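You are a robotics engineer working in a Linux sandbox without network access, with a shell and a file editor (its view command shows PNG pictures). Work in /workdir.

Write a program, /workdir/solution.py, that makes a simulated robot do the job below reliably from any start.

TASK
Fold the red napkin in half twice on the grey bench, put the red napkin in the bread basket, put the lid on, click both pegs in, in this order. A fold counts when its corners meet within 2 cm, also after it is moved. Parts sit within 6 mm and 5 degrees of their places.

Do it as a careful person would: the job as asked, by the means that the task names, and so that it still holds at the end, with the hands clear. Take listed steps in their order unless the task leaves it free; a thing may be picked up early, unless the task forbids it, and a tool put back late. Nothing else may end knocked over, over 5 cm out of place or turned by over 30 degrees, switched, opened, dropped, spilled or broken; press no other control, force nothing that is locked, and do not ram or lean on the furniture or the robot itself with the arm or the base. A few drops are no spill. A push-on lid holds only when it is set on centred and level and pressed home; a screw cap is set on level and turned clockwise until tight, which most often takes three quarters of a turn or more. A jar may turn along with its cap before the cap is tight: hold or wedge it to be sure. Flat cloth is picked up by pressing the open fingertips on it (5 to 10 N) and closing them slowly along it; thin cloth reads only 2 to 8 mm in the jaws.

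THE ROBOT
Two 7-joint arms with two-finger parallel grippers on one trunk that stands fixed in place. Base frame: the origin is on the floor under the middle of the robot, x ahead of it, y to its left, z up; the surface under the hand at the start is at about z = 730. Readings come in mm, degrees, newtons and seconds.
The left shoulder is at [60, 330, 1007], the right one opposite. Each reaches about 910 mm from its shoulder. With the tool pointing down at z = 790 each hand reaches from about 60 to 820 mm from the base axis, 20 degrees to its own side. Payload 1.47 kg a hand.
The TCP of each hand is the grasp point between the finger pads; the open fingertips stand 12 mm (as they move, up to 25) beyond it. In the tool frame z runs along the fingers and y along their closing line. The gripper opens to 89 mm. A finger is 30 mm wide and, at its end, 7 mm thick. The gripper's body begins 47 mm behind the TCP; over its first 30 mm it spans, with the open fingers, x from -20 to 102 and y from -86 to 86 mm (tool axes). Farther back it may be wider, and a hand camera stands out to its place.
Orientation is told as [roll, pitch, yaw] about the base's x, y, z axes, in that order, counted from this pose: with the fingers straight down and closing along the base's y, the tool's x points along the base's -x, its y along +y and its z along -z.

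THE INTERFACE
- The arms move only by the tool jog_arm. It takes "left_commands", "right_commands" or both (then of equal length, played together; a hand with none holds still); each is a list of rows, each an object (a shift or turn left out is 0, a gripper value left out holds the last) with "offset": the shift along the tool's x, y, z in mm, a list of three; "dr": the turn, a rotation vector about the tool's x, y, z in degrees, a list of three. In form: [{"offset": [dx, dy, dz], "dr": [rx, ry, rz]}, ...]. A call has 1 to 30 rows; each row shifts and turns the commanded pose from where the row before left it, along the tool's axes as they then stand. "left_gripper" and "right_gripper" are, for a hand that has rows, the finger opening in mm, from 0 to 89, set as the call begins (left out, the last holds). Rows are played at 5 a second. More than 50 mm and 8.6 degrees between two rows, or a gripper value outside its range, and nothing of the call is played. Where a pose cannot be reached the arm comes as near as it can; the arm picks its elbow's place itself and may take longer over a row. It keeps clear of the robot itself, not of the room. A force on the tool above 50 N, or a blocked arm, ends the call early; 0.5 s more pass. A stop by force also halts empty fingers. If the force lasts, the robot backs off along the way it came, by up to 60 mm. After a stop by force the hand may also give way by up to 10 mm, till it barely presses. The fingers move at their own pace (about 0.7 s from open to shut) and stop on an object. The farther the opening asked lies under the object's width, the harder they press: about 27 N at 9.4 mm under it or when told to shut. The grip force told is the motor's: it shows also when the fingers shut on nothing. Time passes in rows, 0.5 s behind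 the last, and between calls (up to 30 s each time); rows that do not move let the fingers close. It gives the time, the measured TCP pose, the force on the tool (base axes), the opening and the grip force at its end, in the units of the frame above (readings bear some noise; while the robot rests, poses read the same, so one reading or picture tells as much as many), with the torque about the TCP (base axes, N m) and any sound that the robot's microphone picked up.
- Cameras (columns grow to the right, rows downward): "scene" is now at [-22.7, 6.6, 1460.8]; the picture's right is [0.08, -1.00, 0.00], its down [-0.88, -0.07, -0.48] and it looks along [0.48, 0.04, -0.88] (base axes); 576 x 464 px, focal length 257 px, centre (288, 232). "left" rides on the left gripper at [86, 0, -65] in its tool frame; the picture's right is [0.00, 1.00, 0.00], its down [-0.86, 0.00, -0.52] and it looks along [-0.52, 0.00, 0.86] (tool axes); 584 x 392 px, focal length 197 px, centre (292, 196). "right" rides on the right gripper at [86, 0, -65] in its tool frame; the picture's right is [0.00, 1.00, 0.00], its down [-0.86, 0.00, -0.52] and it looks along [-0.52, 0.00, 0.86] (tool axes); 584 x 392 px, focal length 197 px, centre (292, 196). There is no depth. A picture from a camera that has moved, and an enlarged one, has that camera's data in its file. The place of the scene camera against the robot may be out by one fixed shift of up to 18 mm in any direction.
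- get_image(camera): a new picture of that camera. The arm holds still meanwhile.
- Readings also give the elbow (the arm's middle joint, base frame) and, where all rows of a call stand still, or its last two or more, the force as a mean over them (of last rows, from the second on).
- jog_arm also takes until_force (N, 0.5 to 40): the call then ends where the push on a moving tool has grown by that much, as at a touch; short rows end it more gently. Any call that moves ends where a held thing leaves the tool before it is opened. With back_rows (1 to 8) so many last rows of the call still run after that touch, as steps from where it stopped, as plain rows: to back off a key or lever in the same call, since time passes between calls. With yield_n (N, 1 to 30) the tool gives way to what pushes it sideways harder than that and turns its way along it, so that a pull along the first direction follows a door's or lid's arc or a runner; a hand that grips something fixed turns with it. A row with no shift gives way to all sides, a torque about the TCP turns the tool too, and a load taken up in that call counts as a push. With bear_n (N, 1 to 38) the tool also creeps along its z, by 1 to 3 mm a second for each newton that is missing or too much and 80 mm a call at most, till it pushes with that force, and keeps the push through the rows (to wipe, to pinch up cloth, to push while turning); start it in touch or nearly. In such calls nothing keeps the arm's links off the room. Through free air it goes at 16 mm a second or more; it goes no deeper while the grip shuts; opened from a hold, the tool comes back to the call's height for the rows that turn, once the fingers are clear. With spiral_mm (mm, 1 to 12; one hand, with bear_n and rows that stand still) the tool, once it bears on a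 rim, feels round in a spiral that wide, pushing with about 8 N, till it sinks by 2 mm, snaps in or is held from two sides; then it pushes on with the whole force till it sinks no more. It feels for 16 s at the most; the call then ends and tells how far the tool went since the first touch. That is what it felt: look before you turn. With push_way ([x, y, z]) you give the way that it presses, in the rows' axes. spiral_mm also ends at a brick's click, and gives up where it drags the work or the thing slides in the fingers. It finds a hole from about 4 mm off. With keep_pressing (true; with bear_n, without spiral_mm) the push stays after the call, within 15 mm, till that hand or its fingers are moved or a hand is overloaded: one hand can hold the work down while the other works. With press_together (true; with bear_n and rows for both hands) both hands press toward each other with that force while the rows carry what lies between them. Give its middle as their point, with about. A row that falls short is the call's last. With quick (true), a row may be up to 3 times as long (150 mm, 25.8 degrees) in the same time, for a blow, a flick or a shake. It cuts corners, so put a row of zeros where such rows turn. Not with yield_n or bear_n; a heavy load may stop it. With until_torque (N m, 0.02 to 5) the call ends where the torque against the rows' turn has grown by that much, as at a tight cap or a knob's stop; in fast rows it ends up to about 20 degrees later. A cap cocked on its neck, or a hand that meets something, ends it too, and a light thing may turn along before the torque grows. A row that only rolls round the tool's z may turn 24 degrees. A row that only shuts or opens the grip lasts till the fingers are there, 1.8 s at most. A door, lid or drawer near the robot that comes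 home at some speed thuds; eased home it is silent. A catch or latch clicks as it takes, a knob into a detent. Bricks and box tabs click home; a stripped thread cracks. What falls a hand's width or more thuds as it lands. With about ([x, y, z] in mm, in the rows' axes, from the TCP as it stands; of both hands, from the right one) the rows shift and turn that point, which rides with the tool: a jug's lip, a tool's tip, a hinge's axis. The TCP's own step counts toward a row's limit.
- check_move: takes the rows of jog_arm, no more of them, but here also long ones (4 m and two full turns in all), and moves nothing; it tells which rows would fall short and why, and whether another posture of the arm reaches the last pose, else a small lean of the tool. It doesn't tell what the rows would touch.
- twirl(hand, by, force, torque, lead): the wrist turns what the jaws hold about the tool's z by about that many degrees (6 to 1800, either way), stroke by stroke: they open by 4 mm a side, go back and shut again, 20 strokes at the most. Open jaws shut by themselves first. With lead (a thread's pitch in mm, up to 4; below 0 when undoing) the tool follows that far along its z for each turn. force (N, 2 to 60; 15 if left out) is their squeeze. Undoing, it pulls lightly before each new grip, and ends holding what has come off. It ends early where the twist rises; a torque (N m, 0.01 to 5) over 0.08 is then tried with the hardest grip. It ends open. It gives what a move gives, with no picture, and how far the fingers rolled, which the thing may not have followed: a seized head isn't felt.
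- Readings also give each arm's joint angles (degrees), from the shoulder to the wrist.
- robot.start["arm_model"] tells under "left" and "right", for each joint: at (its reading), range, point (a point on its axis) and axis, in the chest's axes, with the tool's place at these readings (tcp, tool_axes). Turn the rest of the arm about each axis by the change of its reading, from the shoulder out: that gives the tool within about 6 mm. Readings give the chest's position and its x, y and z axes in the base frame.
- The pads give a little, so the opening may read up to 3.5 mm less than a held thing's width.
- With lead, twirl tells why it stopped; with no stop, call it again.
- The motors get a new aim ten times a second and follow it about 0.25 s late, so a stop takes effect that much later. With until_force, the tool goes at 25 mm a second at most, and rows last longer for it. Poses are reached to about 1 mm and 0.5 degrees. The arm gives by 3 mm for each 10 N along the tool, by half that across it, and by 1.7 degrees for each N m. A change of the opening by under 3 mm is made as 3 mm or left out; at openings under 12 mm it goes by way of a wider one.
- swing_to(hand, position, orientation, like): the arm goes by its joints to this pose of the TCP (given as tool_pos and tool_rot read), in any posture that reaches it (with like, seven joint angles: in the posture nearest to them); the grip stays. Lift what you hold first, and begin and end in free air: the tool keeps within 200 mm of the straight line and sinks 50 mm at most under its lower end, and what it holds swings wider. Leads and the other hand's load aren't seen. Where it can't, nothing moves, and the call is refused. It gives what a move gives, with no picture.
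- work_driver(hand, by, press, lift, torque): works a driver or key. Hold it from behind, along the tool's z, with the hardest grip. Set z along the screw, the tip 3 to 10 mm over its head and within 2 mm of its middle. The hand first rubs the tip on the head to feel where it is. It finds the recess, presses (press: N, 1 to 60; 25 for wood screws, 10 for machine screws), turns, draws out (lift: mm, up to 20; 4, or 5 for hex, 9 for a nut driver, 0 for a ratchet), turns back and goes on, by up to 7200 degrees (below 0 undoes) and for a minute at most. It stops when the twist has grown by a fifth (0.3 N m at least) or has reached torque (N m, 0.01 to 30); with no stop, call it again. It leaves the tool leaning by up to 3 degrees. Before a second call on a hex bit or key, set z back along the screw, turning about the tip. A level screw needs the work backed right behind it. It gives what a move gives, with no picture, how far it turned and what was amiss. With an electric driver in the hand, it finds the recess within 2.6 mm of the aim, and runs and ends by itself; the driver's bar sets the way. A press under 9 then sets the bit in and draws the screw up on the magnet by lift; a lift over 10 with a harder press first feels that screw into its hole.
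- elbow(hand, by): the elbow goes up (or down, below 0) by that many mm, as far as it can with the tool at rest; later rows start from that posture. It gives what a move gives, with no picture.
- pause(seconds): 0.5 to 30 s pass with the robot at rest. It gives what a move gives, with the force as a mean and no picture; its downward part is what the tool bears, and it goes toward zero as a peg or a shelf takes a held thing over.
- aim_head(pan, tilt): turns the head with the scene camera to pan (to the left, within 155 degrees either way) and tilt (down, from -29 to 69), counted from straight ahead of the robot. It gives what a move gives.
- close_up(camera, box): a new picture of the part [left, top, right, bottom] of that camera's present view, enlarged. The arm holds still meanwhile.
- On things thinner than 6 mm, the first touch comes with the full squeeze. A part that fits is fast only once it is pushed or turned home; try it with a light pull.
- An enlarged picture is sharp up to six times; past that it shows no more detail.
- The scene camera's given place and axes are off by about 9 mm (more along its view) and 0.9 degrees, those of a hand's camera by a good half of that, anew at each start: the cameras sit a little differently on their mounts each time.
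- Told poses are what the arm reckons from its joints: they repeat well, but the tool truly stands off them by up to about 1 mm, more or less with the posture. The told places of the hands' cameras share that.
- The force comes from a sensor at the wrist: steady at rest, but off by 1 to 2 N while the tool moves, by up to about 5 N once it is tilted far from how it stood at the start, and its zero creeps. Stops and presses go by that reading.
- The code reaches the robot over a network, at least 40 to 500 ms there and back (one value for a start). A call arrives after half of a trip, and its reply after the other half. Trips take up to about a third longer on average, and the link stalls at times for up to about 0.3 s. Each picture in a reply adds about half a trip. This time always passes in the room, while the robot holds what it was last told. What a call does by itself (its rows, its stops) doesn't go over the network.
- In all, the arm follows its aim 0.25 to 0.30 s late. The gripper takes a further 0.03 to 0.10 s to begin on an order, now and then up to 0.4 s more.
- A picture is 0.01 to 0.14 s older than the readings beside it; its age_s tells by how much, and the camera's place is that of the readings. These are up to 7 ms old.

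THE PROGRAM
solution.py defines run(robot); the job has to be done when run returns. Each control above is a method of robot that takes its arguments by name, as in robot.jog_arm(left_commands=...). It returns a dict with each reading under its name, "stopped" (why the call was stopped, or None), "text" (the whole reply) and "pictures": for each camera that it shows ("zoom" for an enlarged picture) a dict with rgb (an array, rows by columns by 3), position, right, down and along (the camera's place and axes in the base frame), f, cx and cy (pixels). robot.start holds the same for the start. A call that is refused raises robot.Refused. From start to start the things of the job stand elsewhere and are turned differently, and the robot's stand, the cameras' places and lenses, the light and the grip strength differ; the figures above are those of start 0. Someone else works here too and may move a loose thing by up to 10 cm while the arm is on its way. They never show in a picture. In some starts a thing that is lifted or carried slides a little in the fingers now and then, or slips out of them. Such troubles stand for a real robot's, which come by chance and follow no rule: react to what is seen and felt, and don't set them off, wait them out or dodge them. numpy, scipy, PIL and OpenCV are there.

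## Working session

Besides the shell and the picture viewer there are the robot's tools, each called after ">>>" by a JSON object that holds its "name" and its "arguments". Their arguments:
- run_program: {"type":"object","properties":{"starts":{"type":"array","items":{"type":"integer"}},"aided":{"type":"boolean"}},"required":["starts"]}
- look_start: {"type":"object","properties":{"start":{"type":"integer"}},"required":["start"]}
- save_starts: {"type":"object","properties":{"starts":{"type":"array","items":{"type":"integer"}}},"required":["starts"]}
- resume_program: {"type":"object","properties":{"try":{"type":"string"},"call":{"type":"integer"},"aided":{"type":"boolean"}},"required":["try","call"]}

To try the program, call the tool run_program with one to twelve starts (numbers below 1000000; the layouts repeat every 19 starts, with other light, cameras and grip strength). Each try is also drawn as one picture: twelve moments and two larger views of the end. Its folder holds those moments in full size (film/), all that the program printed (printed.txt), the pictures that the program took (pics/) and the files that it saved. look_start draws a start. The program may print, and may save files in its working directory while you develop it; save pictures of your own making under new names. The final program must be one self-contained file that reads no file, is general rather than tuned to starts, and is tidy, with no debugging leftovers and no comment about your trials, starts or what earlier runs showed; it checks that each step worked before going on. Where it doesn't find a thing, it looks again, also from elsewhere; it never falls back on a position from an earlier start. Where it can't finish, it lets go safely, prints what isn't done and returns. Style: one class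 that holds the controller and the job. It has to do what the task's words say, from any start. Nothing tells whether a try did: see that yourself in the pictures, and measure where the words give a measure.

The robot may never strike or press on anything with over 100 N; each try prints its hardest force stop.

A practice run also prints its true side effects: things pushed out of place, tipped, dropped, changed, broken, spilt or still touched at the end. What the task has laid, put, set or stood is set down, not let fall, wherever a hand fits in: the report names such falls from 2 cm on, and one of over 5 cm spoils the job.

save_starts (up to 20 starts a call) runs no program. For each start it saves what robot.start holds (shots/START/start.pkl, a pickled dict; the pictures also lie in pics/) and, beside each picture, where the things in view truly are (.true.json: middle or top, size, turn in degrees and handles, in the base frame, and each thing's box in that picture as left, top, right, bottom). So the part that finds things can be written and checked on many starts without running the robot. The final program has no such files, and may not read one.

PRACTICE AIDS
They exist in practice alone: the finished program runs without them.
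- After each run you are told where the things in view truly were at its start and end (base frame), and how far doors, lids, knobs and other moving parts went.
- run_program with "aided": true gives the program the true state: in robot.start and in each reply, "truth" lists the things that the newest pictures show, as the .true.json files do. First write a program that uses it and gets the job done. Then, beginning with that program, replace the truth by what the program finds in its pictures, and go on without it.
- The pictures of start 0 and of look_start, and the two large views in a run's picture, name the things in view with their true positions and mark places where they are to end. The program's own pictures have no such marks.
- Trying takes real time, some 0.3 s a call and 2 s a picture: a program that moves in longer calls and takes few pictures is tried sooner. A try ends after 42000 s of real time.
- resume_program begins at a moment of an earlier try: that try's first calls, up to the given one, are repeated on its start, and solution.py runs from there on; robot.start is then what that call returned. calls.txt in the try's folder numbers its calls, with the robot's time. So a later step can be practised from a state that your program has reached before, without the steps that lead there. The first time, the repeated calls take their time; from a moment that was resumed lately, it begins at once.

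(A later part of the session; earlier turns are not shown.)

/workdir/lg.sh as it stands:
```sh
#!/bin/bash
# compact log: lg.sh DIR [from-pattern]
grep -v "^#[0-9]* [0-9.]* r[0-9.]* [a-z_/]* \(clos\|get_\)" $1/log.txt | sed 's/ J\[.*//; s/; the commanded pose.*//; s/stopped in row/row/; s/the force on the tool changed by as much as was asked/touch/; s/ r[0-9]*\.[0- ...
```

```bash
cd /workdir; for s in 1001 1003; do echo "== $s"; ./lg.sh runs/131_start$s 200 | awk '/RES part True/{f=1} f' | cut -c1-190 | head -120; done
```

```text
== 1001
RES part True min 34
#173 384.7 measure_lid/locate/look/travel left=6 l [ 394.6 440. 1018.3] y-90 l[ 0. 13.] F[0.5, -0.1, -1.0] o32.0/0 > stops so far: 1, the hardest at 50 N
#175 387.8 put_lid/carry_lid/travel left=8 leftG=50.0 l [393.5 504. 838.4] y-121 F[0.3, -0.1, -0.7] o50.0/0 > stops so far: 1, the hardest at 50 N
#177 389.1 put_lid/carry_lid/take_knob left=2 leftG=50.0 l [395.2 503.9 786.3] y-121 F[-0.3, 0.2, -0.9] o50.0/0 > stops so far: 1, the hardest at 50 N
#178 390.7 put_lid/carry_lid/take_knob left=4 until_force=8 l [394.5 504.3 763.9] y-121 F[0.2, 0.1, -0.6] o50.0/0 > stops so far: 1, the hardest at 50 N
#179 391.7 put_lid/carry_lid/take_knob/hold left=1 leftG=0.0 l [394.4 504.1 763.9] y-121 F[-0.3, -0.2, 1.2] o32.0/27 > stops so far: 1, the hardest at 50 N
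#180 394.0 carry_lid/make_room/rest/travel right=8 r [ 399.4 -440.6 1009. ] y90 F[0.2, 0.2, -0.2] o39.6/0 > stops so far: 1, the hardest at 50 N
#181 395.4 put_lid/carry_lid left=4 l [393.7 504.2 838.6] y-121 F[0.6, 0.2, -2.5] o32.0/28 > stops so far: 1, the hardest at 50 N
#182 399.4 put_lid/carry_lid left=16 l [396.8 35. 838.3] y-86 F[0.6, 0.1, -2.7] o32.0/29 > stops so far: 1, the hardest at 50 N
#183 400.9 put_lid/carry_lid/travel left=4 l [394.9 35.2 789.7] y-86 F[0.6, 0.2, -2.9] o32.0/28 > stops so far: 1, the hardest at 50 N
#184 403.2 put_lid/carry_lid left=8 until_force=4 l [395.2 35.4 764.9] y-86 F[0.3, -0.1, -2.5] o32.0/28 > stops so far: 1, the hardest at 50 N > row 8 (left hand): touch
#185 404.3 put_lid/carry_lid/let_go/hold left=1 leftG=50.0 l [395.3 35.3 765. ] y-86 F[0.4, -0.1, -0.8] o49.6/0 > stops so far: 1, the hardest at 50 N
#186 405.5 put_lid/carry_lid/let_go left=3 l [395.8 35.8 825.3] y-86 F[0.2, -0.1, -0.7] o49.6/0 > stops so far: 1, the hardest at 50 N
#187 408.7 look/make_room/rest/travel left=12 l [ 401.1 439.3 1011.1] y-90 F[0.1, -0.1, -0.9] o49.6/0 > stops so far: 1, the hardest at 50 N
#188 411.4 put_lid/locate/look/travel right=10 r [ 406.9 -199.1 1047.6] y90 l[ -0. -13.] F[0.0, -0.1, -0.5] o39.6/0 > stops so far: 1, the hardest at 50 N
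#190 414.5 measure_lid/locate/look/travel right=11 r [ 393.6 98.3 1018.1] y90 l[ 0. -13.] F[-0.2, 0.0, -0.4] o39.6/0 > stops so far: 1, the hardest at 50 N
#192 421.1 put_lid/carry_lid/travel right=27 rightG=50.0 r [396.4 32.4 839.6] y-84 F[0.4, 0.1, -0.2] o49.6/0 > stops so far: 1, the hardest at 50 N
#194 422.6 put_lid/carry_lid/take_knob right=2 rightG=50.0 r [395.7 33. 785.4] y-84 F[0.0, 0.1, -0.2] o49.6/0 > stops so far: 1, the hardest at 50 N
#195 424.1 put_lid/carry_lid/take_knob right=4 until_force=8 r [395.4 33.1 764.8] y-84 F[0.2, 0.2, -0.3] o49.6/0 > stops so far: 1, the hardest at 50 N
#196 425.4 put_lid/carry_lid/take_knob/hold right=1 rightG=0.0 r [395.4 33. 764.8] y-84 F[0.2, -0.3, 0.8] o32.0/28 > stops so far: 1, the hardest at 50 N
#197 426.8 put_lid/carry_lid right=4 r [395.2 33.4 838.4] y-84 F[0.1, 0.2, -0.4] o0.0/22 > stops so far: 1, the hardest at 50 N > row 4 (right hand): the held thing left the tool
RES PRINT Trying again: something slipped out of a hand
#198 428.1 recover/put_back/hold left=1 right=1 leftG=67.6 rightG=40.0 l [ 401. 438.9 1010.9] y-90 F[0.1, -0.5, -0.6] o67.7/0 r [395.5 33.2 838.4] y-84 F[0.1, 0.0, -0.4] o40.0/0 > stops so f
#199 429.3 recover/put_back left=3 right=3 l [ 400.6 439. 1070.2] y-90 F[0.2, 0.0, -1.3] o67.7/0 r [395.5 33.3 899.3] y-84 F[0.0, 0.2, 0.1] o40.0/0 > stops so far: 1, the hardest at 50 N
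#200 435.2 recover/rest/travel left=26 right=26 l [ 400.9 439. 1011.2] y-90 F[0.4, 0.1, -0.5] o67.7/0 r [ 399.4 -440.4 1009.6] y90 F[0.1, 0.3, -0.4] o40.0/0 > stops so far: 1, the hardest at
#201 437.4 recover/ease_arms/straighten right=4 r [ 380.6 -329.9 1079.5] y90 F[0.1, 0.2, -0.1] o40.0/0 > stops so far: 1, the hardest at 50 N
#202 441.5 recover/ease_arms/straighten swin hand=right position=[380.0, -330.0, 1105.0] orientation=[0, 0, 160] like=[5, -10, 0, 120, 0, 70, 0] r [ 380. -330.4 1079.7] y160 F[-0.1, 0.1, 0.0
#203 444.8 recover/survey/travel left=13 right=13 l [ 389.9 490.3 1129.4] y-90 F[0.5, 0.0, -0.8] o67.7/0 r [ 390.6 -449.7 1130.6] y90 F[0.2, 0.2, -0.3] o40.0/0 > stops so far: 1, the hardest
#206 448.6 recover/survey/travel left=14 l [ 389.2 80.3 1130.3] y-90 F[0.6, 0.1, -0.5] o67.7/0 > stops so far: 1, the hardest at 50 N
#208 451.9 look/make_room/rest/travel left=11 l [ 400.1 440.7 1008.9] y-90 F[0.8, 0.2, -0.9] o67.7/0 > stops so far: 1, the hardest at 50 N
#209 454.5 note_weaves/locate/look/travel right=10 r [ 410.2 -212.1 1046.7] y90 l[ 0. -13.] F[-0.1, -0.4, -0.3] o40.0/0 > stops so far: 1, the hardest at 50 N
#211 457.8 look/make_room/rest/travel right=8 r [ 400.4 -439.5 1010.9] y90 F[0.1, 0.0, -0.3] o40.0/0 > stops so far: 1, the hardest at 50 N
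#212 461.5 note_weaves/locate/look/travel left=15 l [ 396.1 -25.6 1018.6] y-90 l[-0. 13.] F[0.6, -0.4, -1.1] o67.7/0 > stops so far: 1, the hardest at 50 N
#214 465.5 look/make_room/rest/travel left=13 l [ 398.2 440.5 1009.7] y-90 F[0.7, 0.2, -0.6] o67.7/0 > stops so far: 1, the hardest at 50 N
#215 468.3 put_lid/locate/look/travel right=10 r [ 407. -199.7 1048. ] y90 l[ -0. -13.] F[0.2, -0.3, -0.3] o40.0/0 > stops so far: 1, the hardest at 50 N
#217 471.5 measure_lid/locate/look/travel right=11 r [ 395.4 96.8 1017.5] y90 l[ 0. -13.] F[0.0, 0.0, -0.5] o40.0/0 > stops so far: 1, the hardest at 50 N
#219 478.0 put_lid/carry_lid/travel right=27 rightG=50.0 r [396.1 33.6 839.4] y-84 F[0.1, 0.5, 0.1] o50.0/0 > stops so far: 1, the hardest at 50 N
#221 479.5 put_lid/carry_lid/take_knob right=2 rightG=50.0 r [394.2 33.9 785.4] y-84 F[0.1, 0.1, 0.1] o50.0/0 > stops so far: 1, the hardest at 50 N
#222 481.0 put_lid/carry_lid/take_knob right=4 until_force=8 r [396.2 33. 764.1] y-84 F[0.3, 0.1, 0.0] o50.0/0 > stops so far: 1, the hardest at 50 N
#223 482.2 put_lid/carry_lid/take_knob/hold right=1 rightG=0.0 r [396.1 32.9 764.3] y-84 F[0.0, 0.3, 0.0] o32.0/28 > stops so far: 1, the hardest at 50 N
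#224 483.8 put_lid/carry_lid right=4 r [396.2 33.5 839.5] y-84 F[0.0, 0.2, -1.9] o32.0/28 > stops so far: 1, the hardest at 50 N
#225 486.5 put_lid/carry_lid right=10 r [ 406. -263.2 840.1] y-86 F[0.0, 0.6, -1.7] o32.0/28 > stops so far: 1, the hardest at 50 N
#226 487.8 put_lid/carry_lid/travel right=3 r [ 407.3 -263.5 824.4] y-86 F[0.0, 0.3, -1.9] o32.0/28 > stops so far: 1, the hardest at 50 N
#227 490.0 put_lid/carry_lid right=8 until_force=4 r [ 407.7 -262.7 799.8] y-86 F[0.0, 0.3, -1.3] o32.0/28 > stops so far: 1, the hardest at 50 N > row 8 (right hand): touch
#228 490.9 put_lid/carry_lid/let_go/hold right=1 rightG=50.0 r [ 407.2 -262.9 800.5] y-86 F[0.1, 0.1, 0.0] o48.4/1 > stops so far: 2, the hardest at 50 N > row 1 (right hand): the force on t
RES PRINT Trying again: row 1 (right hand): the force on the tool passed its limit at 50 N (the readings are from after the stop)
#229 492.1 recover/put_back/hold left=1 right=1 leftG=85.7 rightG=66.4 l [ 398.5 439.7 1009.9] y-90 F[0.2, 0.1, -0.7] o85.6/0 r [ 407.4 -262.5 800.6] y-86 F[0.2, 0.1, -0.1] o66.8/0 > stops s
#230 493.5 recover/put_back left=3 right=3 l [ 398.4 439.7 1070.6] y-90 F[0.4, -0.3, -0.9] o85.6/0 r [ 407.5 -262.3 860.7] y-86 F[0.2, 0.3, -0.4] o66.8/0 > stops so far: 2, the hardest at 50
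#231 499.2 recover/rest/travel left=25 right=25 l [ 401.2 439.8 1010.3] y-90 F[0.3, 0.2, -0.8] o85.6/0 r [ 401. -440. 1009.3] y90 F[0.2, 0.3, -0.2] o66.8/0 > stops so far: 2, the hardest at 
#232 501.4 recover/ease_arms/straighten right=4 r [ 380.2 -330.4 1078.9] y90 F[-0.1, 0.3, 0.0] o66.8/0 > stops so far: 2, the hardest at 50 N
#233 506.1 recover/ease_arms/straighten swin hand=right position=[380.0, -330.0, 1105.0] orientation=[0, 0, 160] like=[5, -10, 0, 120, 0, 70, 0] r [ 379.9 -330.3 1079.6] y160 F[0.2, 0.1, 0.0
#234 509.3 recover/survey/travel left=13 right=13 l [ 479.4 579.9 1129.7] y-90 F[0.7, 0.2, -1.1] o85.6/0 r [ 480.4 -360.6 1129.9] y90 F[0.1, 0.2, 0.0] o66.8/0 > stops so far: 2, the hardest 
#237 513.1 recover/survey/travel left=14 l [ 481.3 170.3 1129.7] y-90 F[0.7, 0.1, -0.8] o85.6/0 > stops so far: 2, the hardest at 50 N
#239 516.7 measure_lid/locate/look/travel right=9 r [ 402.5 -193.8 1052.6] y90 l[ 0. -13.] F[-0.1, 0.0, -0.3] o66.8/0 > stops so far: 2, the hardest at 50 N
#242 519.6 measure_lid/locate/look/travel right=5 r [ 438. -202. 1052.6] y90 l[ -0. -13.] F[0.1, 0.0, -0.3] o66.8/0 > stops so far: 2, the hardest at 50 N
#245 522.0 measure_lid/locate/look/travel right=6 r [ 374.5 -171.9 1051.6] y90 l[ -0. -13.] F[-0.1, 0.2, -0.2] o66.8/0 > stops so far: 2, the hardest at 50 N
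#248 524.5 put_lid/measure_lid/look/travel right=7 r [ 299. -204.9 1003.6] y90 l[ -0. -13.] F[-0.1, -0.2, -0.1] o66.8/0 > stops so far: 2, the hardest at 50 N
#250 526.8 put_lid/measure_lid/look/travel right=7 r [ 429.2 -204.2 1003. ] y90 l[ 0. -13.] F[0.2, -0.1, -0.1] o66.8/0 > stops so far: 2, the hardest at 50 N
#252 530.7 put_lid/measure_lid/travel right=15 rightG=64.0 r [ 405.2 -259. 852.8] y-168 F[0.0, 0.3, 0.1] o63.6/0 > stops so far: 2, the hardest at 50 N
#253 531.6 put_lid/measure_lid/take_knob right=1 rightG=64.0 r [ 406.6 -258.7 825. ] y-169 F[0.1, 0.2, 0.0] o63.6/0 > stops so far: 2, the hardest at 50 N
#254 533.1 put_lid/measure_lid/take_knob right=4 until_force=8 r [ 406.2 -258.7 802.5] y-168 F[0.2, 0.4, 0.0] o63.6/0 > stops so far: 2, the hardest at 50 N
#255 534.4 put_lid/measure_lid/take_knob/hold right=1 rightG=0.0 r [ 406.2 -258.7 802.7] y-168 F[0.7, 0.5, -0.1] o31.2/28 > stops so far: 2, the hardest at 50 N
#256 536.9 measure_lid/make_room/rest/travel left=9 l [ 398.5 440.2 1010.3] y-90 F[0.4, -0.4, -1.1] o85.6/0 > stops so far: 2, the hardest at 50 N
RES PRINT Trying again: the lid lies askew
#257 539.7 recover/put_back/travel right=11 r [396.1 36.4 788.6] y-168 F[-0.1, 0.6, -1.4] o31.2/28 > stops so far: 2, the hardest at 50 N
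#258 541.5 recover/put_back right=5 until_force=4 r [395.3 34. 770. ] y-168 F[0.1, 0.3, -1.3] o31.2/27 > stops so far: 2, the hardest at 50 N > row 5 (right hand): touch
#259 542.5 recover/put_back/hold left=1 right=1 leftG=89.0 rightG=49.2 l [ 399.1 439.8 1010.3] y-90 F[0.4, -0.2, -1.5] o88.8/0 r [395.1 34.3 770.1] y-168 F[0.0, 0.2, -0.4] o49.2/0 > stops so
#260 543.8 recover/put_back left=3 right=3 l [ 398.6 440. 1070.4] y-90 F[0.6, 0.2, -1.3] o88.8/0 r [395.3 34.5 830.4] y-168 F[0.2, 0.3, -0.2] o49.6/0 > stops so far: 2, the hardest at 50 N
#261 547.5 recover/rest/travel left=15 right=15 l [ 399.7 440. 1010.7] y-90 F[0.5, 0.0, -1.0] o88.8/0 r [ 397.8 -441.1 1010.7] y90 F[0.1, 0.4, -0.3] o49.2/0 > stops so far: 2, the hardest at
#262 549.7 recover/survey/travel left=8 right=8 l [ 440.8 539.5 1129.4] y-90 F[0.5, 0.2, -1.0] o88.8/0 r [ 440.3 -399.3 1130.5] y90 F[0.2, 0.3, 0.0] o49.2/0 > stops so far: 2, the hardest at
#265 553.5 recover/survey/travel left=14 l [ 440.7 129.7 1130.6] y-90 F[0.6, 0.3, -1.3] o88.8/0 > stops so far: 2, the hardest at 50 N
#267 556.6 look/make_room/rest/travel left=10 l [ 398.7 440.6 1009.3] y-90 F[0.5, -0.2, -1.4] o88.8/0 > stops so far: 2, the hardest at 50 N
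#268 559.3 note_weaves/locate/look/travel right=10 r [ 405.3 -185.6 1046.6] y90 l[ 0. -13.] F[0.0, 0.2, -0.4] o49.6/0 > stops so far: 2, the hardest at 50 N
#270 561.8 look/make_room/rest/travel right=8 r [ 400.3 -440.9 1010.8] y90 F[-0.1, 0.3, -0.1] o49.6/0 > stops so far: 2, the hardest at 50 N
#271 565.5 note_weaves/locate/look/travel left=15 l [ 398.3 -23.7 1019.3] y-90 l[-0. 13.] F[0.2, 0.0, -1.3] o88.8/0 > stops so far: 2, the hardest at 50 N
#273 569.6 look/make_room/rest/travel left=13 l [ 401. 440.4 1010.1] y-90 F[0.2, 0.7, -1.5] o88.8/0 > stops so far: 2, the hardest at 50 N
#274 572.3 put_lid/locate/look/travel right=10 r [ 406.3 -201.1 1047.7] y90 l[ 0. -13.] F[0.2, 0.0, -0.3] o49.6/0 > stops so far: 2, the hardest at 50 N
#276 575.5 measure_lid/locate/look/travel right=11 r [ 396.3 96.7 1018. ] y90 l[ 0. -13.] F[0.2, -0.1, -0.2] o49.6/0 > stops so far: 2, the hardest at 50 N
#278 581.6 put_lid/carry_lid/travel right=26 rightG=50.0 r [394.1 33.1 839.9] y-88 F[0.1, 0.0, -0.3] o49.6/0 > stops so far: 2, the hardest at 50 N
#280 583.0 put_lid/carry_lid/take_knob right=2 rightG=50.0 r [395.3 34.3 785.7] y-88 F[-0.2, 0.4, 0.0] o49.6/0 > stops so far: 2, the hardest at 50 N
#281 584.5 put_lid/carry_lid/take_knob right=4 until_force=8 r [394.5 31.9 764.5] y-88 F[0.1, 0.3, -0.1] o49.2/0 > stops so far: 2, the hardest at 50 N
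#282 585.7 put_lid/carry_lid/take_knob/hold right=1 rightG=0.0 r [394.8 31.7 763.5] y-88 F[0.1, -0.7, 1.6] o32.0/28 > stops so far: 2, the hardest at 50 N
#283 587.2 put_lid/carry_lid right=4 r [395.8 31.6 839.2] y-88 F[0.5, 0.2, -1.8] o32.0/28 > stops so far: 2, the hardest at 50 N
#284 589.9 put_lid/carry_lid right=10 r [ 404.6 -263.6 838.4] y-88 F[0.0, 0.8, -1.8] o32.0/28 > stops so far: 2, the hardest at 50 N
#285 591.1 put_lid/carry_lid/travel right=3 r [ 406.4 -264.6 823.7] y-88 F[0.3, 0.3, -1.6] o32.0/28 > stops so far: 2, the hardest at 50 N
#286 593.4 put_lid/carry_lid right=8 until_force=4 r [ 406.6 -264.5 798.8] y-88 F[-0.4, -0.7, 1.9] o32.0/28 > stops so far: 2, the hardest at 50 N > row 8 (right hand): touch
#287 594.5 put_lid/carry_lid/let_go/hold right=1 rightG=50.0 r [ 406.6 -264.5 798.8] y-88 F[0.4, 0.1, 0.1] o49.6/0 > stops so far: 2, the hardest at 50 N
#288 595.7 put_lid/carry_lid/let_go right=3 r [ 407. -264.7 858.7] y-88 F[0.1, 0.3, -0.1] o49.6/0 > stops so far: 2, the hardest at 50 N
#289 597.9 put_lid/ease_arms/straighten right=7 r [ 380.6 -330.6 1080.5] y-88 F[0.2, 0.0, 0.0] o49.6/0 > stops so far: 2, the hardest at 50 N
#290 601.6 put_lid/ease_arms/straighten swin hand=right position=[380.0, -330.0, 1105.0] orientation=[0, 0, 160] like=[5, -10, 0, 120, 0, 70, 0] r [ 380.1 -329.6 1080.5] y160 F[0.3, 0.4, -0.
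#291 604.9 measure_lid/locate/look/travel right=13 r [ 406.4 -200.9 1051.7] y90 l[ -0. -13.] F[0.2, 0.1, -0.3] o49.6/0 > stops so far: 2, the hardest at 50 N
MARK part292 call 292 t 604.9
RES part True min 44
#293 608.5 fetch_peg/examine/look/travel left=11 leftG=40.0 l [392.6 212.6 850.8] y-90 F[0.5, 0.5, -1.4] o40.0/0 > stops so far: 2, the hardest at 50 N
#295 611.3 stand_peg/fetch_peg/take_peg/travel left=9 leftG=26.0 l [405.2 312.8 759.7] y-135 F[1.0, 0.3, -1.7] o26.0/0 > stops so far: 2, the hardest at 50 N
#296 613.1 click_peg/stand_peg/fetch_peg/take_peg left=5 until_force=8 l [405.4 311.6 731.8] y-135 F[0.7, 0.8, -1.5] o26.0/0 > stops so far: 2, the hardest at 50 N
#297 614.1 stand_peg/fetch_peg/take_peg/hold left=1 leftG=0.0 l [405. 311.6 731.5] y-135 F[0.8, 0.4, -1.2] o20.8/28 > stops so far: 2, the hardest at 50 N
#298 618.2 click_peg/stand_peg/hand_over/travel left=17 right=17 leftG=0.0 rightG=40.0 l [471.6 116.6 804.7] y-90 l[ 0. -45.] F[0.3, 1.0, -0.7] o20.8/28 r [474.7 59.6 873.5] y180 l[ 0. 45.] 
#299 619.2 click_peg/stand_peg/hand_over left=2 right=2 l [470.4 116.9 805.1] y-90 l[ 0. -45.] F[0.2, 1.1, -0.5] o20.8/28 r [473.4 88.7 846.3] y-180 l[-0. 45.] F[0.2, 1.1, 0.2] o39.6/0 > sto
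#300 620.7 click_peg/stand_peg/hand_over right=4 until_force=6 r [474.7 102.4 831.3] y180 l[ 0. 45.] F[0.3, 0.9, 0.4] o39.6/0 > stops so far: 2, the hardest at 50 N
< truncated lines 102-115 >
...row 8 (right hand): touch
#318 654.9 click_peg/press_peg right=2 r [ 551.7 -260.7 846.6] y-178 F[0.2, 0.3, -0.9] o0.0/23 > stops so far: 2, the hardest at 50 N
MARK part318 call 318 t 654.9
RES part True min 47
#319 658.2 fetch_peg/examine/look/travel left=13 leftG=40.0 l [654.7 218.3 852.5] y-90 l[10. 0.] F[0.9, 0.3, -1.4] o39.2/0 > stops so far: 2, the hardest at 50 N
#321 661.5 fetch_peg/move_peg/take_peg/travel left=6 leftG=38.0 l [703. 317.4 763.5] y-69 l[ 11. -10.] F[0.6, 0.5, -1.7] o39.2/0 > stops so far: 2, the hardest at 50 N
#322 663.2 stand_peg/fetch_peg/move_peg/take_peg left=5 until_force=8 l [709.8 312.6 737.5] y-68 l[12. -9.] F[0.4, 0.5, -1.4] o39.2/0 > stops so far: 2, the hardest at 50 N
== 1003
RES part True min 43
#202 485.2 measure_lid/locate/look/travel left=9 l [ 493.5 279.3 1016.9] y-90 l[-0. 13.] F[0.1, 0.1, 0.5] o32.4/0
#204 488.4 put_lid/carry_lid/travel left=8 leftG=50.0 l [494.4 342.9 839.1] y-74 F[0.1, -0.1, 0.2] o50.4/0
#206 490.3 put_lid/carry_lid/take_knob left=2 leftG=50.0 l [493.2 342.2 785.5] y-74 F[-0.5, -0.4, 0.4] o50.4/0
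#207 492.0 put_lid/carry_lid/take_knob left=4 until_force=8 l [494.6 343.6 764.9] y-74 F[0.0, -0.2, 0.4] o50.4/0
#208 494.0 put_lid/carry_lid/take_knob/hold left=1 leftG=0.0 l [494.1 343.1 764.7] y-74 F[0.5, 0.0, 0.4] o32.1/28
#209 496.5 carry_lid/make_room/rest/travel right=8 r [ 400.5 -441. 1009.8] y90 F[-0.4, -0.2, 0.1] o39.6/0
#210 498.1 put_lid/carry_lid left=4 l [494.1 343. 840.1] y-74 F[0.1, 0.0, -1.4] o32.1/28
#211 501.5 put_lid/carry_lid left=13 l [558.6 -20.2 837.4] y-155 F[0.2, 0.0, -1.3] o31.5/28
#212 503.2 put_lid/carry_lid/travel left=4 l [558.1 -19.7 791. ] y-154 F[0.0, 0.0, -1.4] o31.5/28
#213 505.9 put_lid/carry_lid left=8 until_force=4 l [559.5 -21.3 764.6] y-154 F[0.0, -0.1, -1.3] o31.5/28 > row 8 (left hand): touch
#214 507.1 put_lid/carry_lid/let_go/hold left=1 leftG=50.0 l [558.9 -20.6 764.4] y-154 F[-0.1, 0.0, 0.1] o49.5/0
#215 508.6 put_lid/carry_lid/let_go left=3 l [558.9 -20.6 824.3] y-154 F[0.2, -0.3, 0.0] o49.5/0
#216 512.4 look/make_room/rest/travel left=14 l [ 399.7 441. 1009.8] y-90 F[0.3, -0.1, 0.3] o49.5/0
#217 515.2 put_lid/locate/look/travel right=10 r [ 623. -301.5 1046.8] y90 l[ 0. -13.] F[-0.5, -0.2, 0.1] o39.6/0
#219 519.0 measure_lid/locate/look/travel right=12 r [ 541.7 43.6 1017. ] y90 l[ 4. -13.] F[-0.5, -0.2, 0.2] o39.6/0
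#221 524.2 put_lid/carry_lid/travel right=18 rightG=50.0 r [556.9 -19.8 839. ] y-158 F[-0.5, -0.1, 0.2] o49.5/0
#223 526.2 put_lid/carry_lid/take_knob right=2 rightG=50.0 r [556.3 -20.6 785.3] y-157 F[-0.2, -0.4, 0.3] o49.5/0
#224 527.9 put_lid/carry_lid/take_knob right=4 until_force=8 r [555.3 -21.3 764.4] y-158 F[-0.6, -0.5, -0.1] o49.5/0
#225 529.1 put_lid/carry_lid/take_knob/hold right=1 rightG=0.0 r [555.6 -22.2 764.6] y-158 F[-0.6, -1.2, 0.3] o32.1/28
#226 530.7 put_lid/carry_lid right=4 r [555.6 -21.4 839.8] y-158 F[-0.4, -0.2, -1.7] o32.1/28
#227 534.4 put_lid/carry_lid right=12 r [ 623.7 -366.5 838.6] y-155 F[-0.5, 0.0, -1.7] o31.5/28
#228 535.8 put_lid/carry_lid/travel right=3 r [ 623.8 -365.1 825.2] y-154 F[-0.5, -0.1, -1.7] o31.5/28
#229 537.4 put_lid/carry_lid right=8 until_force=4 r [ 623.9 -365.3 818. ] y-154 F[-0.6, -0.4, -1.6] o31.5/28 > row 4 (right hand): touch
#230 538.7 put_lid/carry_lid right=7 until_force=6 r [ 624.8 -365.5 817.7] y-154 F[-0.5, -0.5, -0.6] o31.5/28 > row 3 (right hand): touch
#231 540.1 put_lid/carry_lid right=7 until_force=8 r [ 624.5 -365.3 817.7] y-154 F[-0.9, -0.2, 0.0] o31.5/28 > row 3 (right hand): touch
RES PRINT Trying again: the lid does not sink onto the basket
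#232 543.4 recover/put_back/travel right=11 r [555.5 -21.5 789. ] y-158 F[-0.6, -0.2, -1.7] o31.5/28
#233 545.2 recover/put_back right=5 until_force=4 r [555.2 -22.1 765.7] y-158 F[-0.3, -0.2, -1.8] o31.5/28
#234 546.5 recover/put_back/hold left=1 right=1 leftG=67.5 rightG=49.5 l [ 399.8 440.1 1009.3] y-90 F[0.3, -0.1, 0.4] o67.5/0 r [555.8 -22.3 765.4] y-158 F[-0.4, -0.4, 0.0] o49.5/0
#235 548.0 recover/put_back left=3 right=3 l [ 399.6 439.8 1069.7] y-90 F[0.1, -0.1, 0.3] o67.5/0 r [555.8 -22.2 825.8] y-158 F[-0.4, -0.1, 0.1] o49.5/0
#236 552.3 recover/rest/travel left=17 right=17 l [ 399.9 440.7 1009.5] y-90 F[0.3, 0.0, 0.5] o67.5/0 r [ 399.5 -440. 1011. ] y90 F[-0.5, 0.1, -0.1] o49.5/0
#237 554.6 recover/survey/travel left=7 right=7 l [ 390.5 489.9 1129.5] y-90 F[0.2, -0.1, 0.2] o67.5/0 r [ 390.1 -449.8 1129.5] y90 F[-0.3, -0.1, 0.1] o49.5/0
#240 559.1 recover/survey/travel left=14 l [ 390.9 80.2 1130.4] y-90 F[0.1, -0.1, 0.3] o67.5/0
#242 562.8 note_weaves/locate/look/travel right=11 r [ 623.7 -301.6 1047.1] y90 l[ -0. -13.] F[-0.4, -0.2, 0.1] o49.5/0
#244 566.0 look/make_room/rest/travel right=8 r [ 398.8 -439.2 1009.3] y90 F[-0.2, -0.1, -0.1] o49.5/0
#245 568.8 note_weaves/locate/look/travel left=10 l [ 523.2 -79.4 1017.8] y-90 l[ 6. 13.] F[0.3, -0.1, 0.7] o67.5/0
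#247 573.7 look/make_room/rest/travel left=14 l [ 397.9 440.7 1011. ] y-90 F[0.1, -0.2, 0.4] o67.5/0
#248 576.6 put_lid/locate/look/travel right=10 r [ 624.6 -302.4 1045.7] y90 l[ -0. -13.] F[-0.8, 0.0, 0.2] o49.5/0
#250 580.3 measure_lid/locate/look/travel right=12 r [ 538.1 41.7 1019.6] y90 l[ 4. -13.] F[-0.4, -0.6, 0.3] o49.5/0
#252 585.3 put_lid/carry_lid/travel right=18 rightG=50.0 r [557.6 -18.1 839.4] y-153 F[-0.3, -0.4, 0.3] o49.5/0
#254 587.1 put_lid/carry_lid/take_knob right=2 rightG=50.0 r [555.4 -20.3 786.4] y-153 F[-0.4, -0.1, 0.7] o49.5/0
#255 588.8 put_lid/carry_lid/take_knob right=4 until_force=8 r [556.2 -20.7 763.3] y-153 F[-0.3, -0.3, 0.6] o49.5/0
#256 590.8 put_lid/carry_lid/take_knob/hold right=1 rightG=0.0 r [556.2 -20.6 762.9] y-153 F[-0.5, -0.1, 0.1] o32.1/28
#257 592.4 put_lid/carry_lid right=4 r [555.5 -21.2 837.7] y-153 F[-0.4, -0.5, -1.9] o32.1/28
#258 594.3 put_lid/carry_lid right=12 r [ 587.9 -179.9 838.6] y-154 F[-0.6, 0.0, 0.1] o0.0/23 > row 6 (right hand): the held thing left the tool
RES PRINT Trying again: something slipped out of a hand
#259 595.7 recover/put_back/hold left=1 right=1 leftG=85.5 rightG=40.0 l [ 398.2 440.2 1011.1] y-90 F[0.1, -0.2, 0.4] o85.5/0 r [ 587.6 -180. 838.5] y-154 F[-0.3, 0.1, 0.1] o39.9/0
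#260 597.1 recover/put_back left=3 right=3 l [ 397.8 440.2 1071.1] y-90 F[0.2, -0.3, 0.3] o85.5/0 r [ 587.6 -180.5 899.1] y-154 F[-0.7, -0.5, -0.1] o39.9/0
#261 601.5 recover/rest/travel left=17 right=17 l [ 399.8 439.8 1009.3] y-90 F[0.2, -0.1, 0.4] o85.5/0 r [ 399.9 -440.1 1009.4] y90 F[-0.4, -0.2, 0.4] o39.9/0
#262 603.1 recover/ease_arms/straighten right=4 r [ 380.9 -329.6 1080. ] y90 F[-0.3, -0.1, 0.1] o39.9/0
#263 607.3 recover/ease_arms/straighten swin hand=right position=[380.0, -330.0, 1105.0] orientation=[0, 0, 160] like=[5, -10, 0, 120, 0, 70, 0] r [ 380.1 -330.5 1079.8] y160 F[-0.4, -0.1, 0
#264 610.8 recover/survey/travel left=13 right=13 l [ 480.3 581. 1129.1] y-90 F[0.1, -0.2, 0.2] o85.5/0 r [ 480. -358.9 1130.1] y90 F[-0.5, -0.2, 0.2] o39.9/0
#267 615.2 recover/survey/travel left=14 l [ 478.2 169.8 1130.9] y-90 F[0.3, -0.4, 0.4] o85.5/0
RES PRINT Trying again: the lid or the basket is not seen
#269 617.1 recover/put_back/hold left=1 right=1 leftG=89.0 rightG=57.9 l [ 478.2 169.8 1130.9] y-90 F[0.2, -0.4, 0.4] o88.8/0 r [ 479.9 -358.9 1130.1] y90 F[-0.4, -0.3, -0.1] o57.9/0
#270 618.5 recover/put_back left=3 right=3 l [ 479.2 170.4 1191. ] y-90 F[0.4, -0.1, 0.4] o88.8/0 r [ 479.6 -358.9 1190.4] y90 F[-0.3, -0.2, -0.2] o57.9/0
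#271 621.5 recover/rest/travel left=10 right=10 l [ 399.5 439.6 1010.7] y-90 F[0.1, -0.3, 0.4] o88.8/0 r [ 399.4 -440. 1009.1] y90 F[-0.1, -0.5, 0.3] o57.9/0
#272 624.0 recover/survey/travel left=8 right=8 l [ 440.5 540.1 1129.6] y-90 F[0.2, -0.2, 0.0] o88.8/0 r [ 440.2 -400. 1130.3] y90 F[-0.3, -0.2, -0.2] o57.9/0
#275 628.5 recover/survey/travel left=14 l [ 439.6 130.1 1131.6] y-90 F[0.1, -0.2, 0.3] o88.8/0
#277 632.0 note_weaves/locate/look/travel right=10 r [ 615.6 -236.9 1047.4] y90 l[ 0. -13.] F[-0.2, -0.3, 0.1] o57.9/0
#280 634.9 note_weaves/locate/look/travel right=5 r [ 641. -229.2 1046.6] y90 l[ 0. -13.] F[-0.4, -0.5, 0.0] o57.9/0
#283 638.8 look/make_room/rest/travel left=10 l [ 400.9 440.5 1009.9] y-90 F[0.2, -0.2, 0.4] o88.8/0
#284 640.8 note_weaves/locate/look/travel right=6 r [ 578.8 -193.2 1047.6] y90 l[ -0. -13.] F[-0.3, -0.1, 0.3] o57.9/0
#287 644.6 look/make_room/rest/travel right=9 r [ 400.4 -440.1 1011. ] y90 F[-0.5, 0.1, 0.0] o57.9/0
#288 648.9 note_weaves/locate/look/travel left=17 l [ 510.7 -124.2 1021.4] y-90 l[13. 13.] F[0.4, -0.2, 0.5] o88.8/0
#291 651.4 look/make_room/rest/travel right=3 r [ 400. -461.5 1009.9] y90 F[-0.2, -0.2, 0.1] o57.9/0
#292 653.4 note_weaves/locate/look/travel left=6 l [ 441. -181.1 1021.9] y-90 l[17. 13.] F[0.5, -0.3, 0.4] o88.8/0
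#295 656.3 note_weaves/locate/look/travel left=5 l [ 477.7 -162. 1021.7] y-90 l[16. 13.] F[0.5, -0.3, 0.5] o88.8/0
#298 662.7 look/make_room/rest/travel left=16 l [ 400.2 438.8 1008.1] y-90 F[0.0, -0.1, 0.2] o88.8/0
#299 666.4 put_lid/locate/look/travel right=14 r [ 596.7 -75.7 1048.2] y90 l[ 0. -13.] F[-0.1, -0.1, 0.2] o57.9/0
#302 669.2 put_lid/locate/look/travel right=5 r [ 600.6 -68.8 1047.2] y90 l[ 2. -13.] F[-0.6, -0.4, 0.2] o57.9/0
#305 672.2 put_lid/locate/look/travel right=6 r [ 552.2 -37.3 1047.7] y90 l[ -0. -13.] F[-0.4, -0.3, 0.4] o57.9/0
#307 674.9 measure_lid/locate/look/travel right=6 r [ 589.6 -65.7 1017.6] y90 l[ -0. -13.] F[-0.4, 0.0, 0.4] o57.9/0
#310 677.8 measure_lid/locate/look/travel right=5 r [ 610.7 -68. 1018.6] y90 l[ -0. -13.] F[-0.2, 0.2, 0.1] o57.9/0
#313 680.8 measure_lid/locate/look/travel right=6 r [ 552.3 -37.9 1018. ] y90 l[ 0. -13.] F[-0.4, -0.4, 0.2] o57.9/0
#316 683.9 put_lid/measure_lid/look/travel right=6 r [ 474. -66.4 1002.9] y90 l[ 0. -13.] F[-0.2, -0.2, 0.2] o57.9/0
#318 686.5 put_lid/measure_lid/look/travel right=7 r [ 603.7 -64.5 1003. ] y90 l[ 0. -13.] F[-0.3, -0.1, 0.2] o57.9/0
#320 691.5 put_lid/measure_lid/travel right=17 rightG=64.0 r [ 573.1 -112. 844. ] y-157 F[-0.1, 0.0, 0.3] o63.9/0
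#321 692.7 put_lid/measure_lid/take_knob right=1 rightG=64.0 r [ 572.5 -111.5 815.8] y-157 F[-0.3, -0.2, -0.2] o63.9/0
#322 694.4 put_lid/measure_lid/take_knob right=4 until_force=8 r [ 572.9 -112.5 793.6] y-157 F[-0.4, -0.2, 0.3] o63.9/0
#323 695.9 put_lid/measure_lid/take_knob/hold right=1 rightG=0.0 r [ 573. -112.7 794. ] y-157 F[-0.6, -0.2, 0.2] o32.1/28
#324 697.3 measure_lid/make_room/rest/travel left=3 l [ 399.9 465.1 1009.9] y-90 F[0.0, -0.3, 0.0] o88.8/0
RES PRINT Trying again: the lid lies askew
#325 700.5 recover/put_back/travel right=12 r [458.8 185.1 788.4] y-157 F[-0.2, -0.2, -1.5] o31.5/28
#326 702.4 recover/put_back right=5 until_force=4 r [459.1 185.2 765.1] y-157 F[0.3, -1.0, 0.7] o31.5/28
#327 703.6 recover/put_back/hold left=1 right=1 leftG=89.0 rightG=49.5 l [ 399.7 465.3 1009.8] y-90 F[0.0, -0.4, 0.1] o88.8/0 r [458.9 185. 764.9] y-157 F[-0.4, -0.2, 0.3] o49.5/0
#328 705.1 recover/put_back left=3 right=3 l [ 399.2 465.4 1069.5] y-90 F[-0.1, -0.3, -0.1] o88.8/0 r [458.5 185. 825.1] y-157 F[-0.2, -0.1, 0.0] o49.5/0
#329 709.3 recover/rest/travel left=17 right=17 l [ 400.7 440.2 1009.5] y-90 F[0.1, 0.1, 0.3] o88.8/0 r [ 397.2 -440.2 1010.2] y90 F[-0.5, -0.3, 0.2] o49.5/0
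#330 711.6 recover/survey/travel left=7 right=7 l [ 390. 489.8 1130. ] y-90 F[0.0, -0.2, 0.3] o88.8/0 r [ 389.7 -450.1 1129.7] y90 F[-0.2, -0.1, 0.2] o49.5/0
#333 716.1 recover/survey/travel left=14 l [ 389.6 80.1 1129. ] y-90 F[0.0, -0.2, 0.1] o88.8/0
#335 719.8 look/make_room/rest/travel left=11 l [ 400.7 441. 1011. ] y-90 F[0.0, -0.3, 0.1] o88.8/0
#336 723.5 note_weaves/locate/look/travel right=14 r [ 584.4 -64.3 1046.4] y90 l[ 0. -13.] F[-0.4, -0.3, 0.2] o49.5/0
#338 727.3 look/make_room/rest/travel right=12 r [ 399.7 -440.1 1010.4] y90 F[-0.5, -0.1, 0.2] o49.5/0
#339 730.6 note_weaves/locate/look/travel left=12 l [ 456.4 116.4 1018.9] y-90 l[-0. 13.] F[0.1, -0.2, 0.5] o88.8/0
#341 734.6 look/make_room/rest/travel left=10 l [ 400.4 440.2 1009.6] y-90 F[-0.1, -0.6, 0.3] o88.8/0
#342 738.2 put_lid/locate/look/travel right=14 r [ 550.4 -28.9 1046.8] y90 l[ -0. -13.] F[-0.4, -0.3, 0.2] o49.5/0
#344 740.4 look/make_room/rest/travel left=4 l [ 399.4 516.4 1010.1] y-90 F[-0.1, -0.4, 0.2] o88.8/0
#345 743.9 measure_lid/locate/look/travel right=13 r [ 289.9 235.2 1021.6] y90 l[ 17. -13.] F[-0.2, -0.3, 0.3] o49.5/0
#348 746.7 measure_lid/locate/look/travel right=5 r [ 307.2 231.3 1022.1] y90 l[ 17. -13.] F[-0.4, -0.2, 0.0] o49.5/0
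#351 750.0 measure_lid/locate/look/travel right=6 r [ 244. 243.3 1022.2] y90 l[ 17. -13.] F[-0.2, -0.3, 0.2] o49.5/0
#354 752.8 put_lid/measure_lid/look/travel right=5 r [ 245.2 250. 1007.6] y90 l[ 17. -13.] F[-0.2, -0.2, -0.1] o49.5/0
#356 755.4 put_lid/measure_lid/look/travel right=6 r [ 299.3 240.1 1007.2] y90 l[ 16. -13.] F[-0.5, -0.2, 0.2] o49.5/0
RES PRINT Trying again: the lid's knob is not seen
#358 757.1 recover/put_back/hold left=1 right=1 leftG=89.0 rightG=67.5 l [ 399.4 515.3 1010.3] y-90 F[0.1, -0.3, 0.1] o88.8/0 r [ 299.2 240.1 1007.1] y90 l[ 16. -13.] F[-0.5, -0.2, 0.2] o67.
#359 758.5 recover/put_back left=3 right=3 l [ 399.7 515.8 1069.9] y-90 F[0.2, -0.1, -0.1] o88.8/0 r [ 285.9 210.8 1066.7] y90 l[ 16. -13.] F[-0.2, -0.1, -0.2] o67.5/0
#360 763.5 recover/rest/travel left=17 right=17 l [ 399.6 440.4 1009.5] y-90 F[0.1, -0.3, 0.1] o88.8/0 r [ 399.4 -440.8 1010.8] y90 F[-0.4, -0.3, 0.0] o67.5/0
#361 766.2 recover/survey/travel left=9 right=9 l [ 480.4 579.6 1131. ] y-90 F[0.1, -0.3, 0.0] o88.8/0 r [ 480.8 -359.8 1129.6] y90 F[-0.4, -0.3, 0.4] o67.5/0
#364 770.7 recover/survey/travel left=14 l [ 480.8 169.8 1130.2] y-90 F[0.1, -0.2, 0.3] o88.8/0
#366 773.8 note_weaves/locate/look/travel right=8 r [ 628.1 -298.8 1047. ] y90 l[ 0. -13.] F[-0.3, -0.3, 0.2] o67.5/0
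#368 776.7 note_weaves/locate/look/travel left=7 l [ 460.4 122.2 1018.1] y-90 l[-0. 13.] F[0.4, -0.2, 0.2] o88.8/0
#370 779.5 put_lid/locate/look/travel right=5 r [ 623.5 -301.4 1047.2] y90 l[ 0. -13.] F[-0.2, -0.1, 0.2] o67.5/0
#372 783.9 look/make_room/rest/travel left=11 l [ 401.8 514.6 1009.3] y-90 F[0.1, -0.3, 0.1] o88.8/0
#373 788.6 measure_lid/locate/look/travel right=19 r [ 290.7 235.7 1025.3] y90 l[ 16. -13.] F[-0.3, -0.6, 0.1] o67.5/0
#376 791.5 measure_lid/locate/look/travel right=5 r [ 306.3 231.4 1022.3] y90 l[ 17. -13.] F[-0.4, -0.5, 0.3] o67.5/0
#379 794.5 measure_lid/locate/look/travel right=6 r [ 243.7 242.5 1022.3] y90 l[ 16. -13.] F[-0.3, -0.5, 0.3] o67.5/0
#382 797.3 put_lid/measure_lid/look/travel right=5 r [ 245.9 251.1 1007.5] y90 l[ 17. -13.] F[-0.5, -0.7, 0.1] o67.5/0
#384 799.8 put_lid/measure_lid/look/travel right=6 r [ 299.2 240.3 1006.7] y90 l[ 16. -13.] F[-0.3, -0.3, 0.1] o67.5/0
RES PRINT Trying again: the lid's knob is not seen
#386 801.8 recover/put_back/hold left=1 right=1 leftG=89.0 rightG=85.5 l [ 401.7 514.7 1009.3] y-90 F[0.1, -0.4, 0.1] o88.8/0 r [ 299.1 240.3 1006.7] y90 l[ 16. -13.] F[-0.4, -0.4, 0.1] o85.
```

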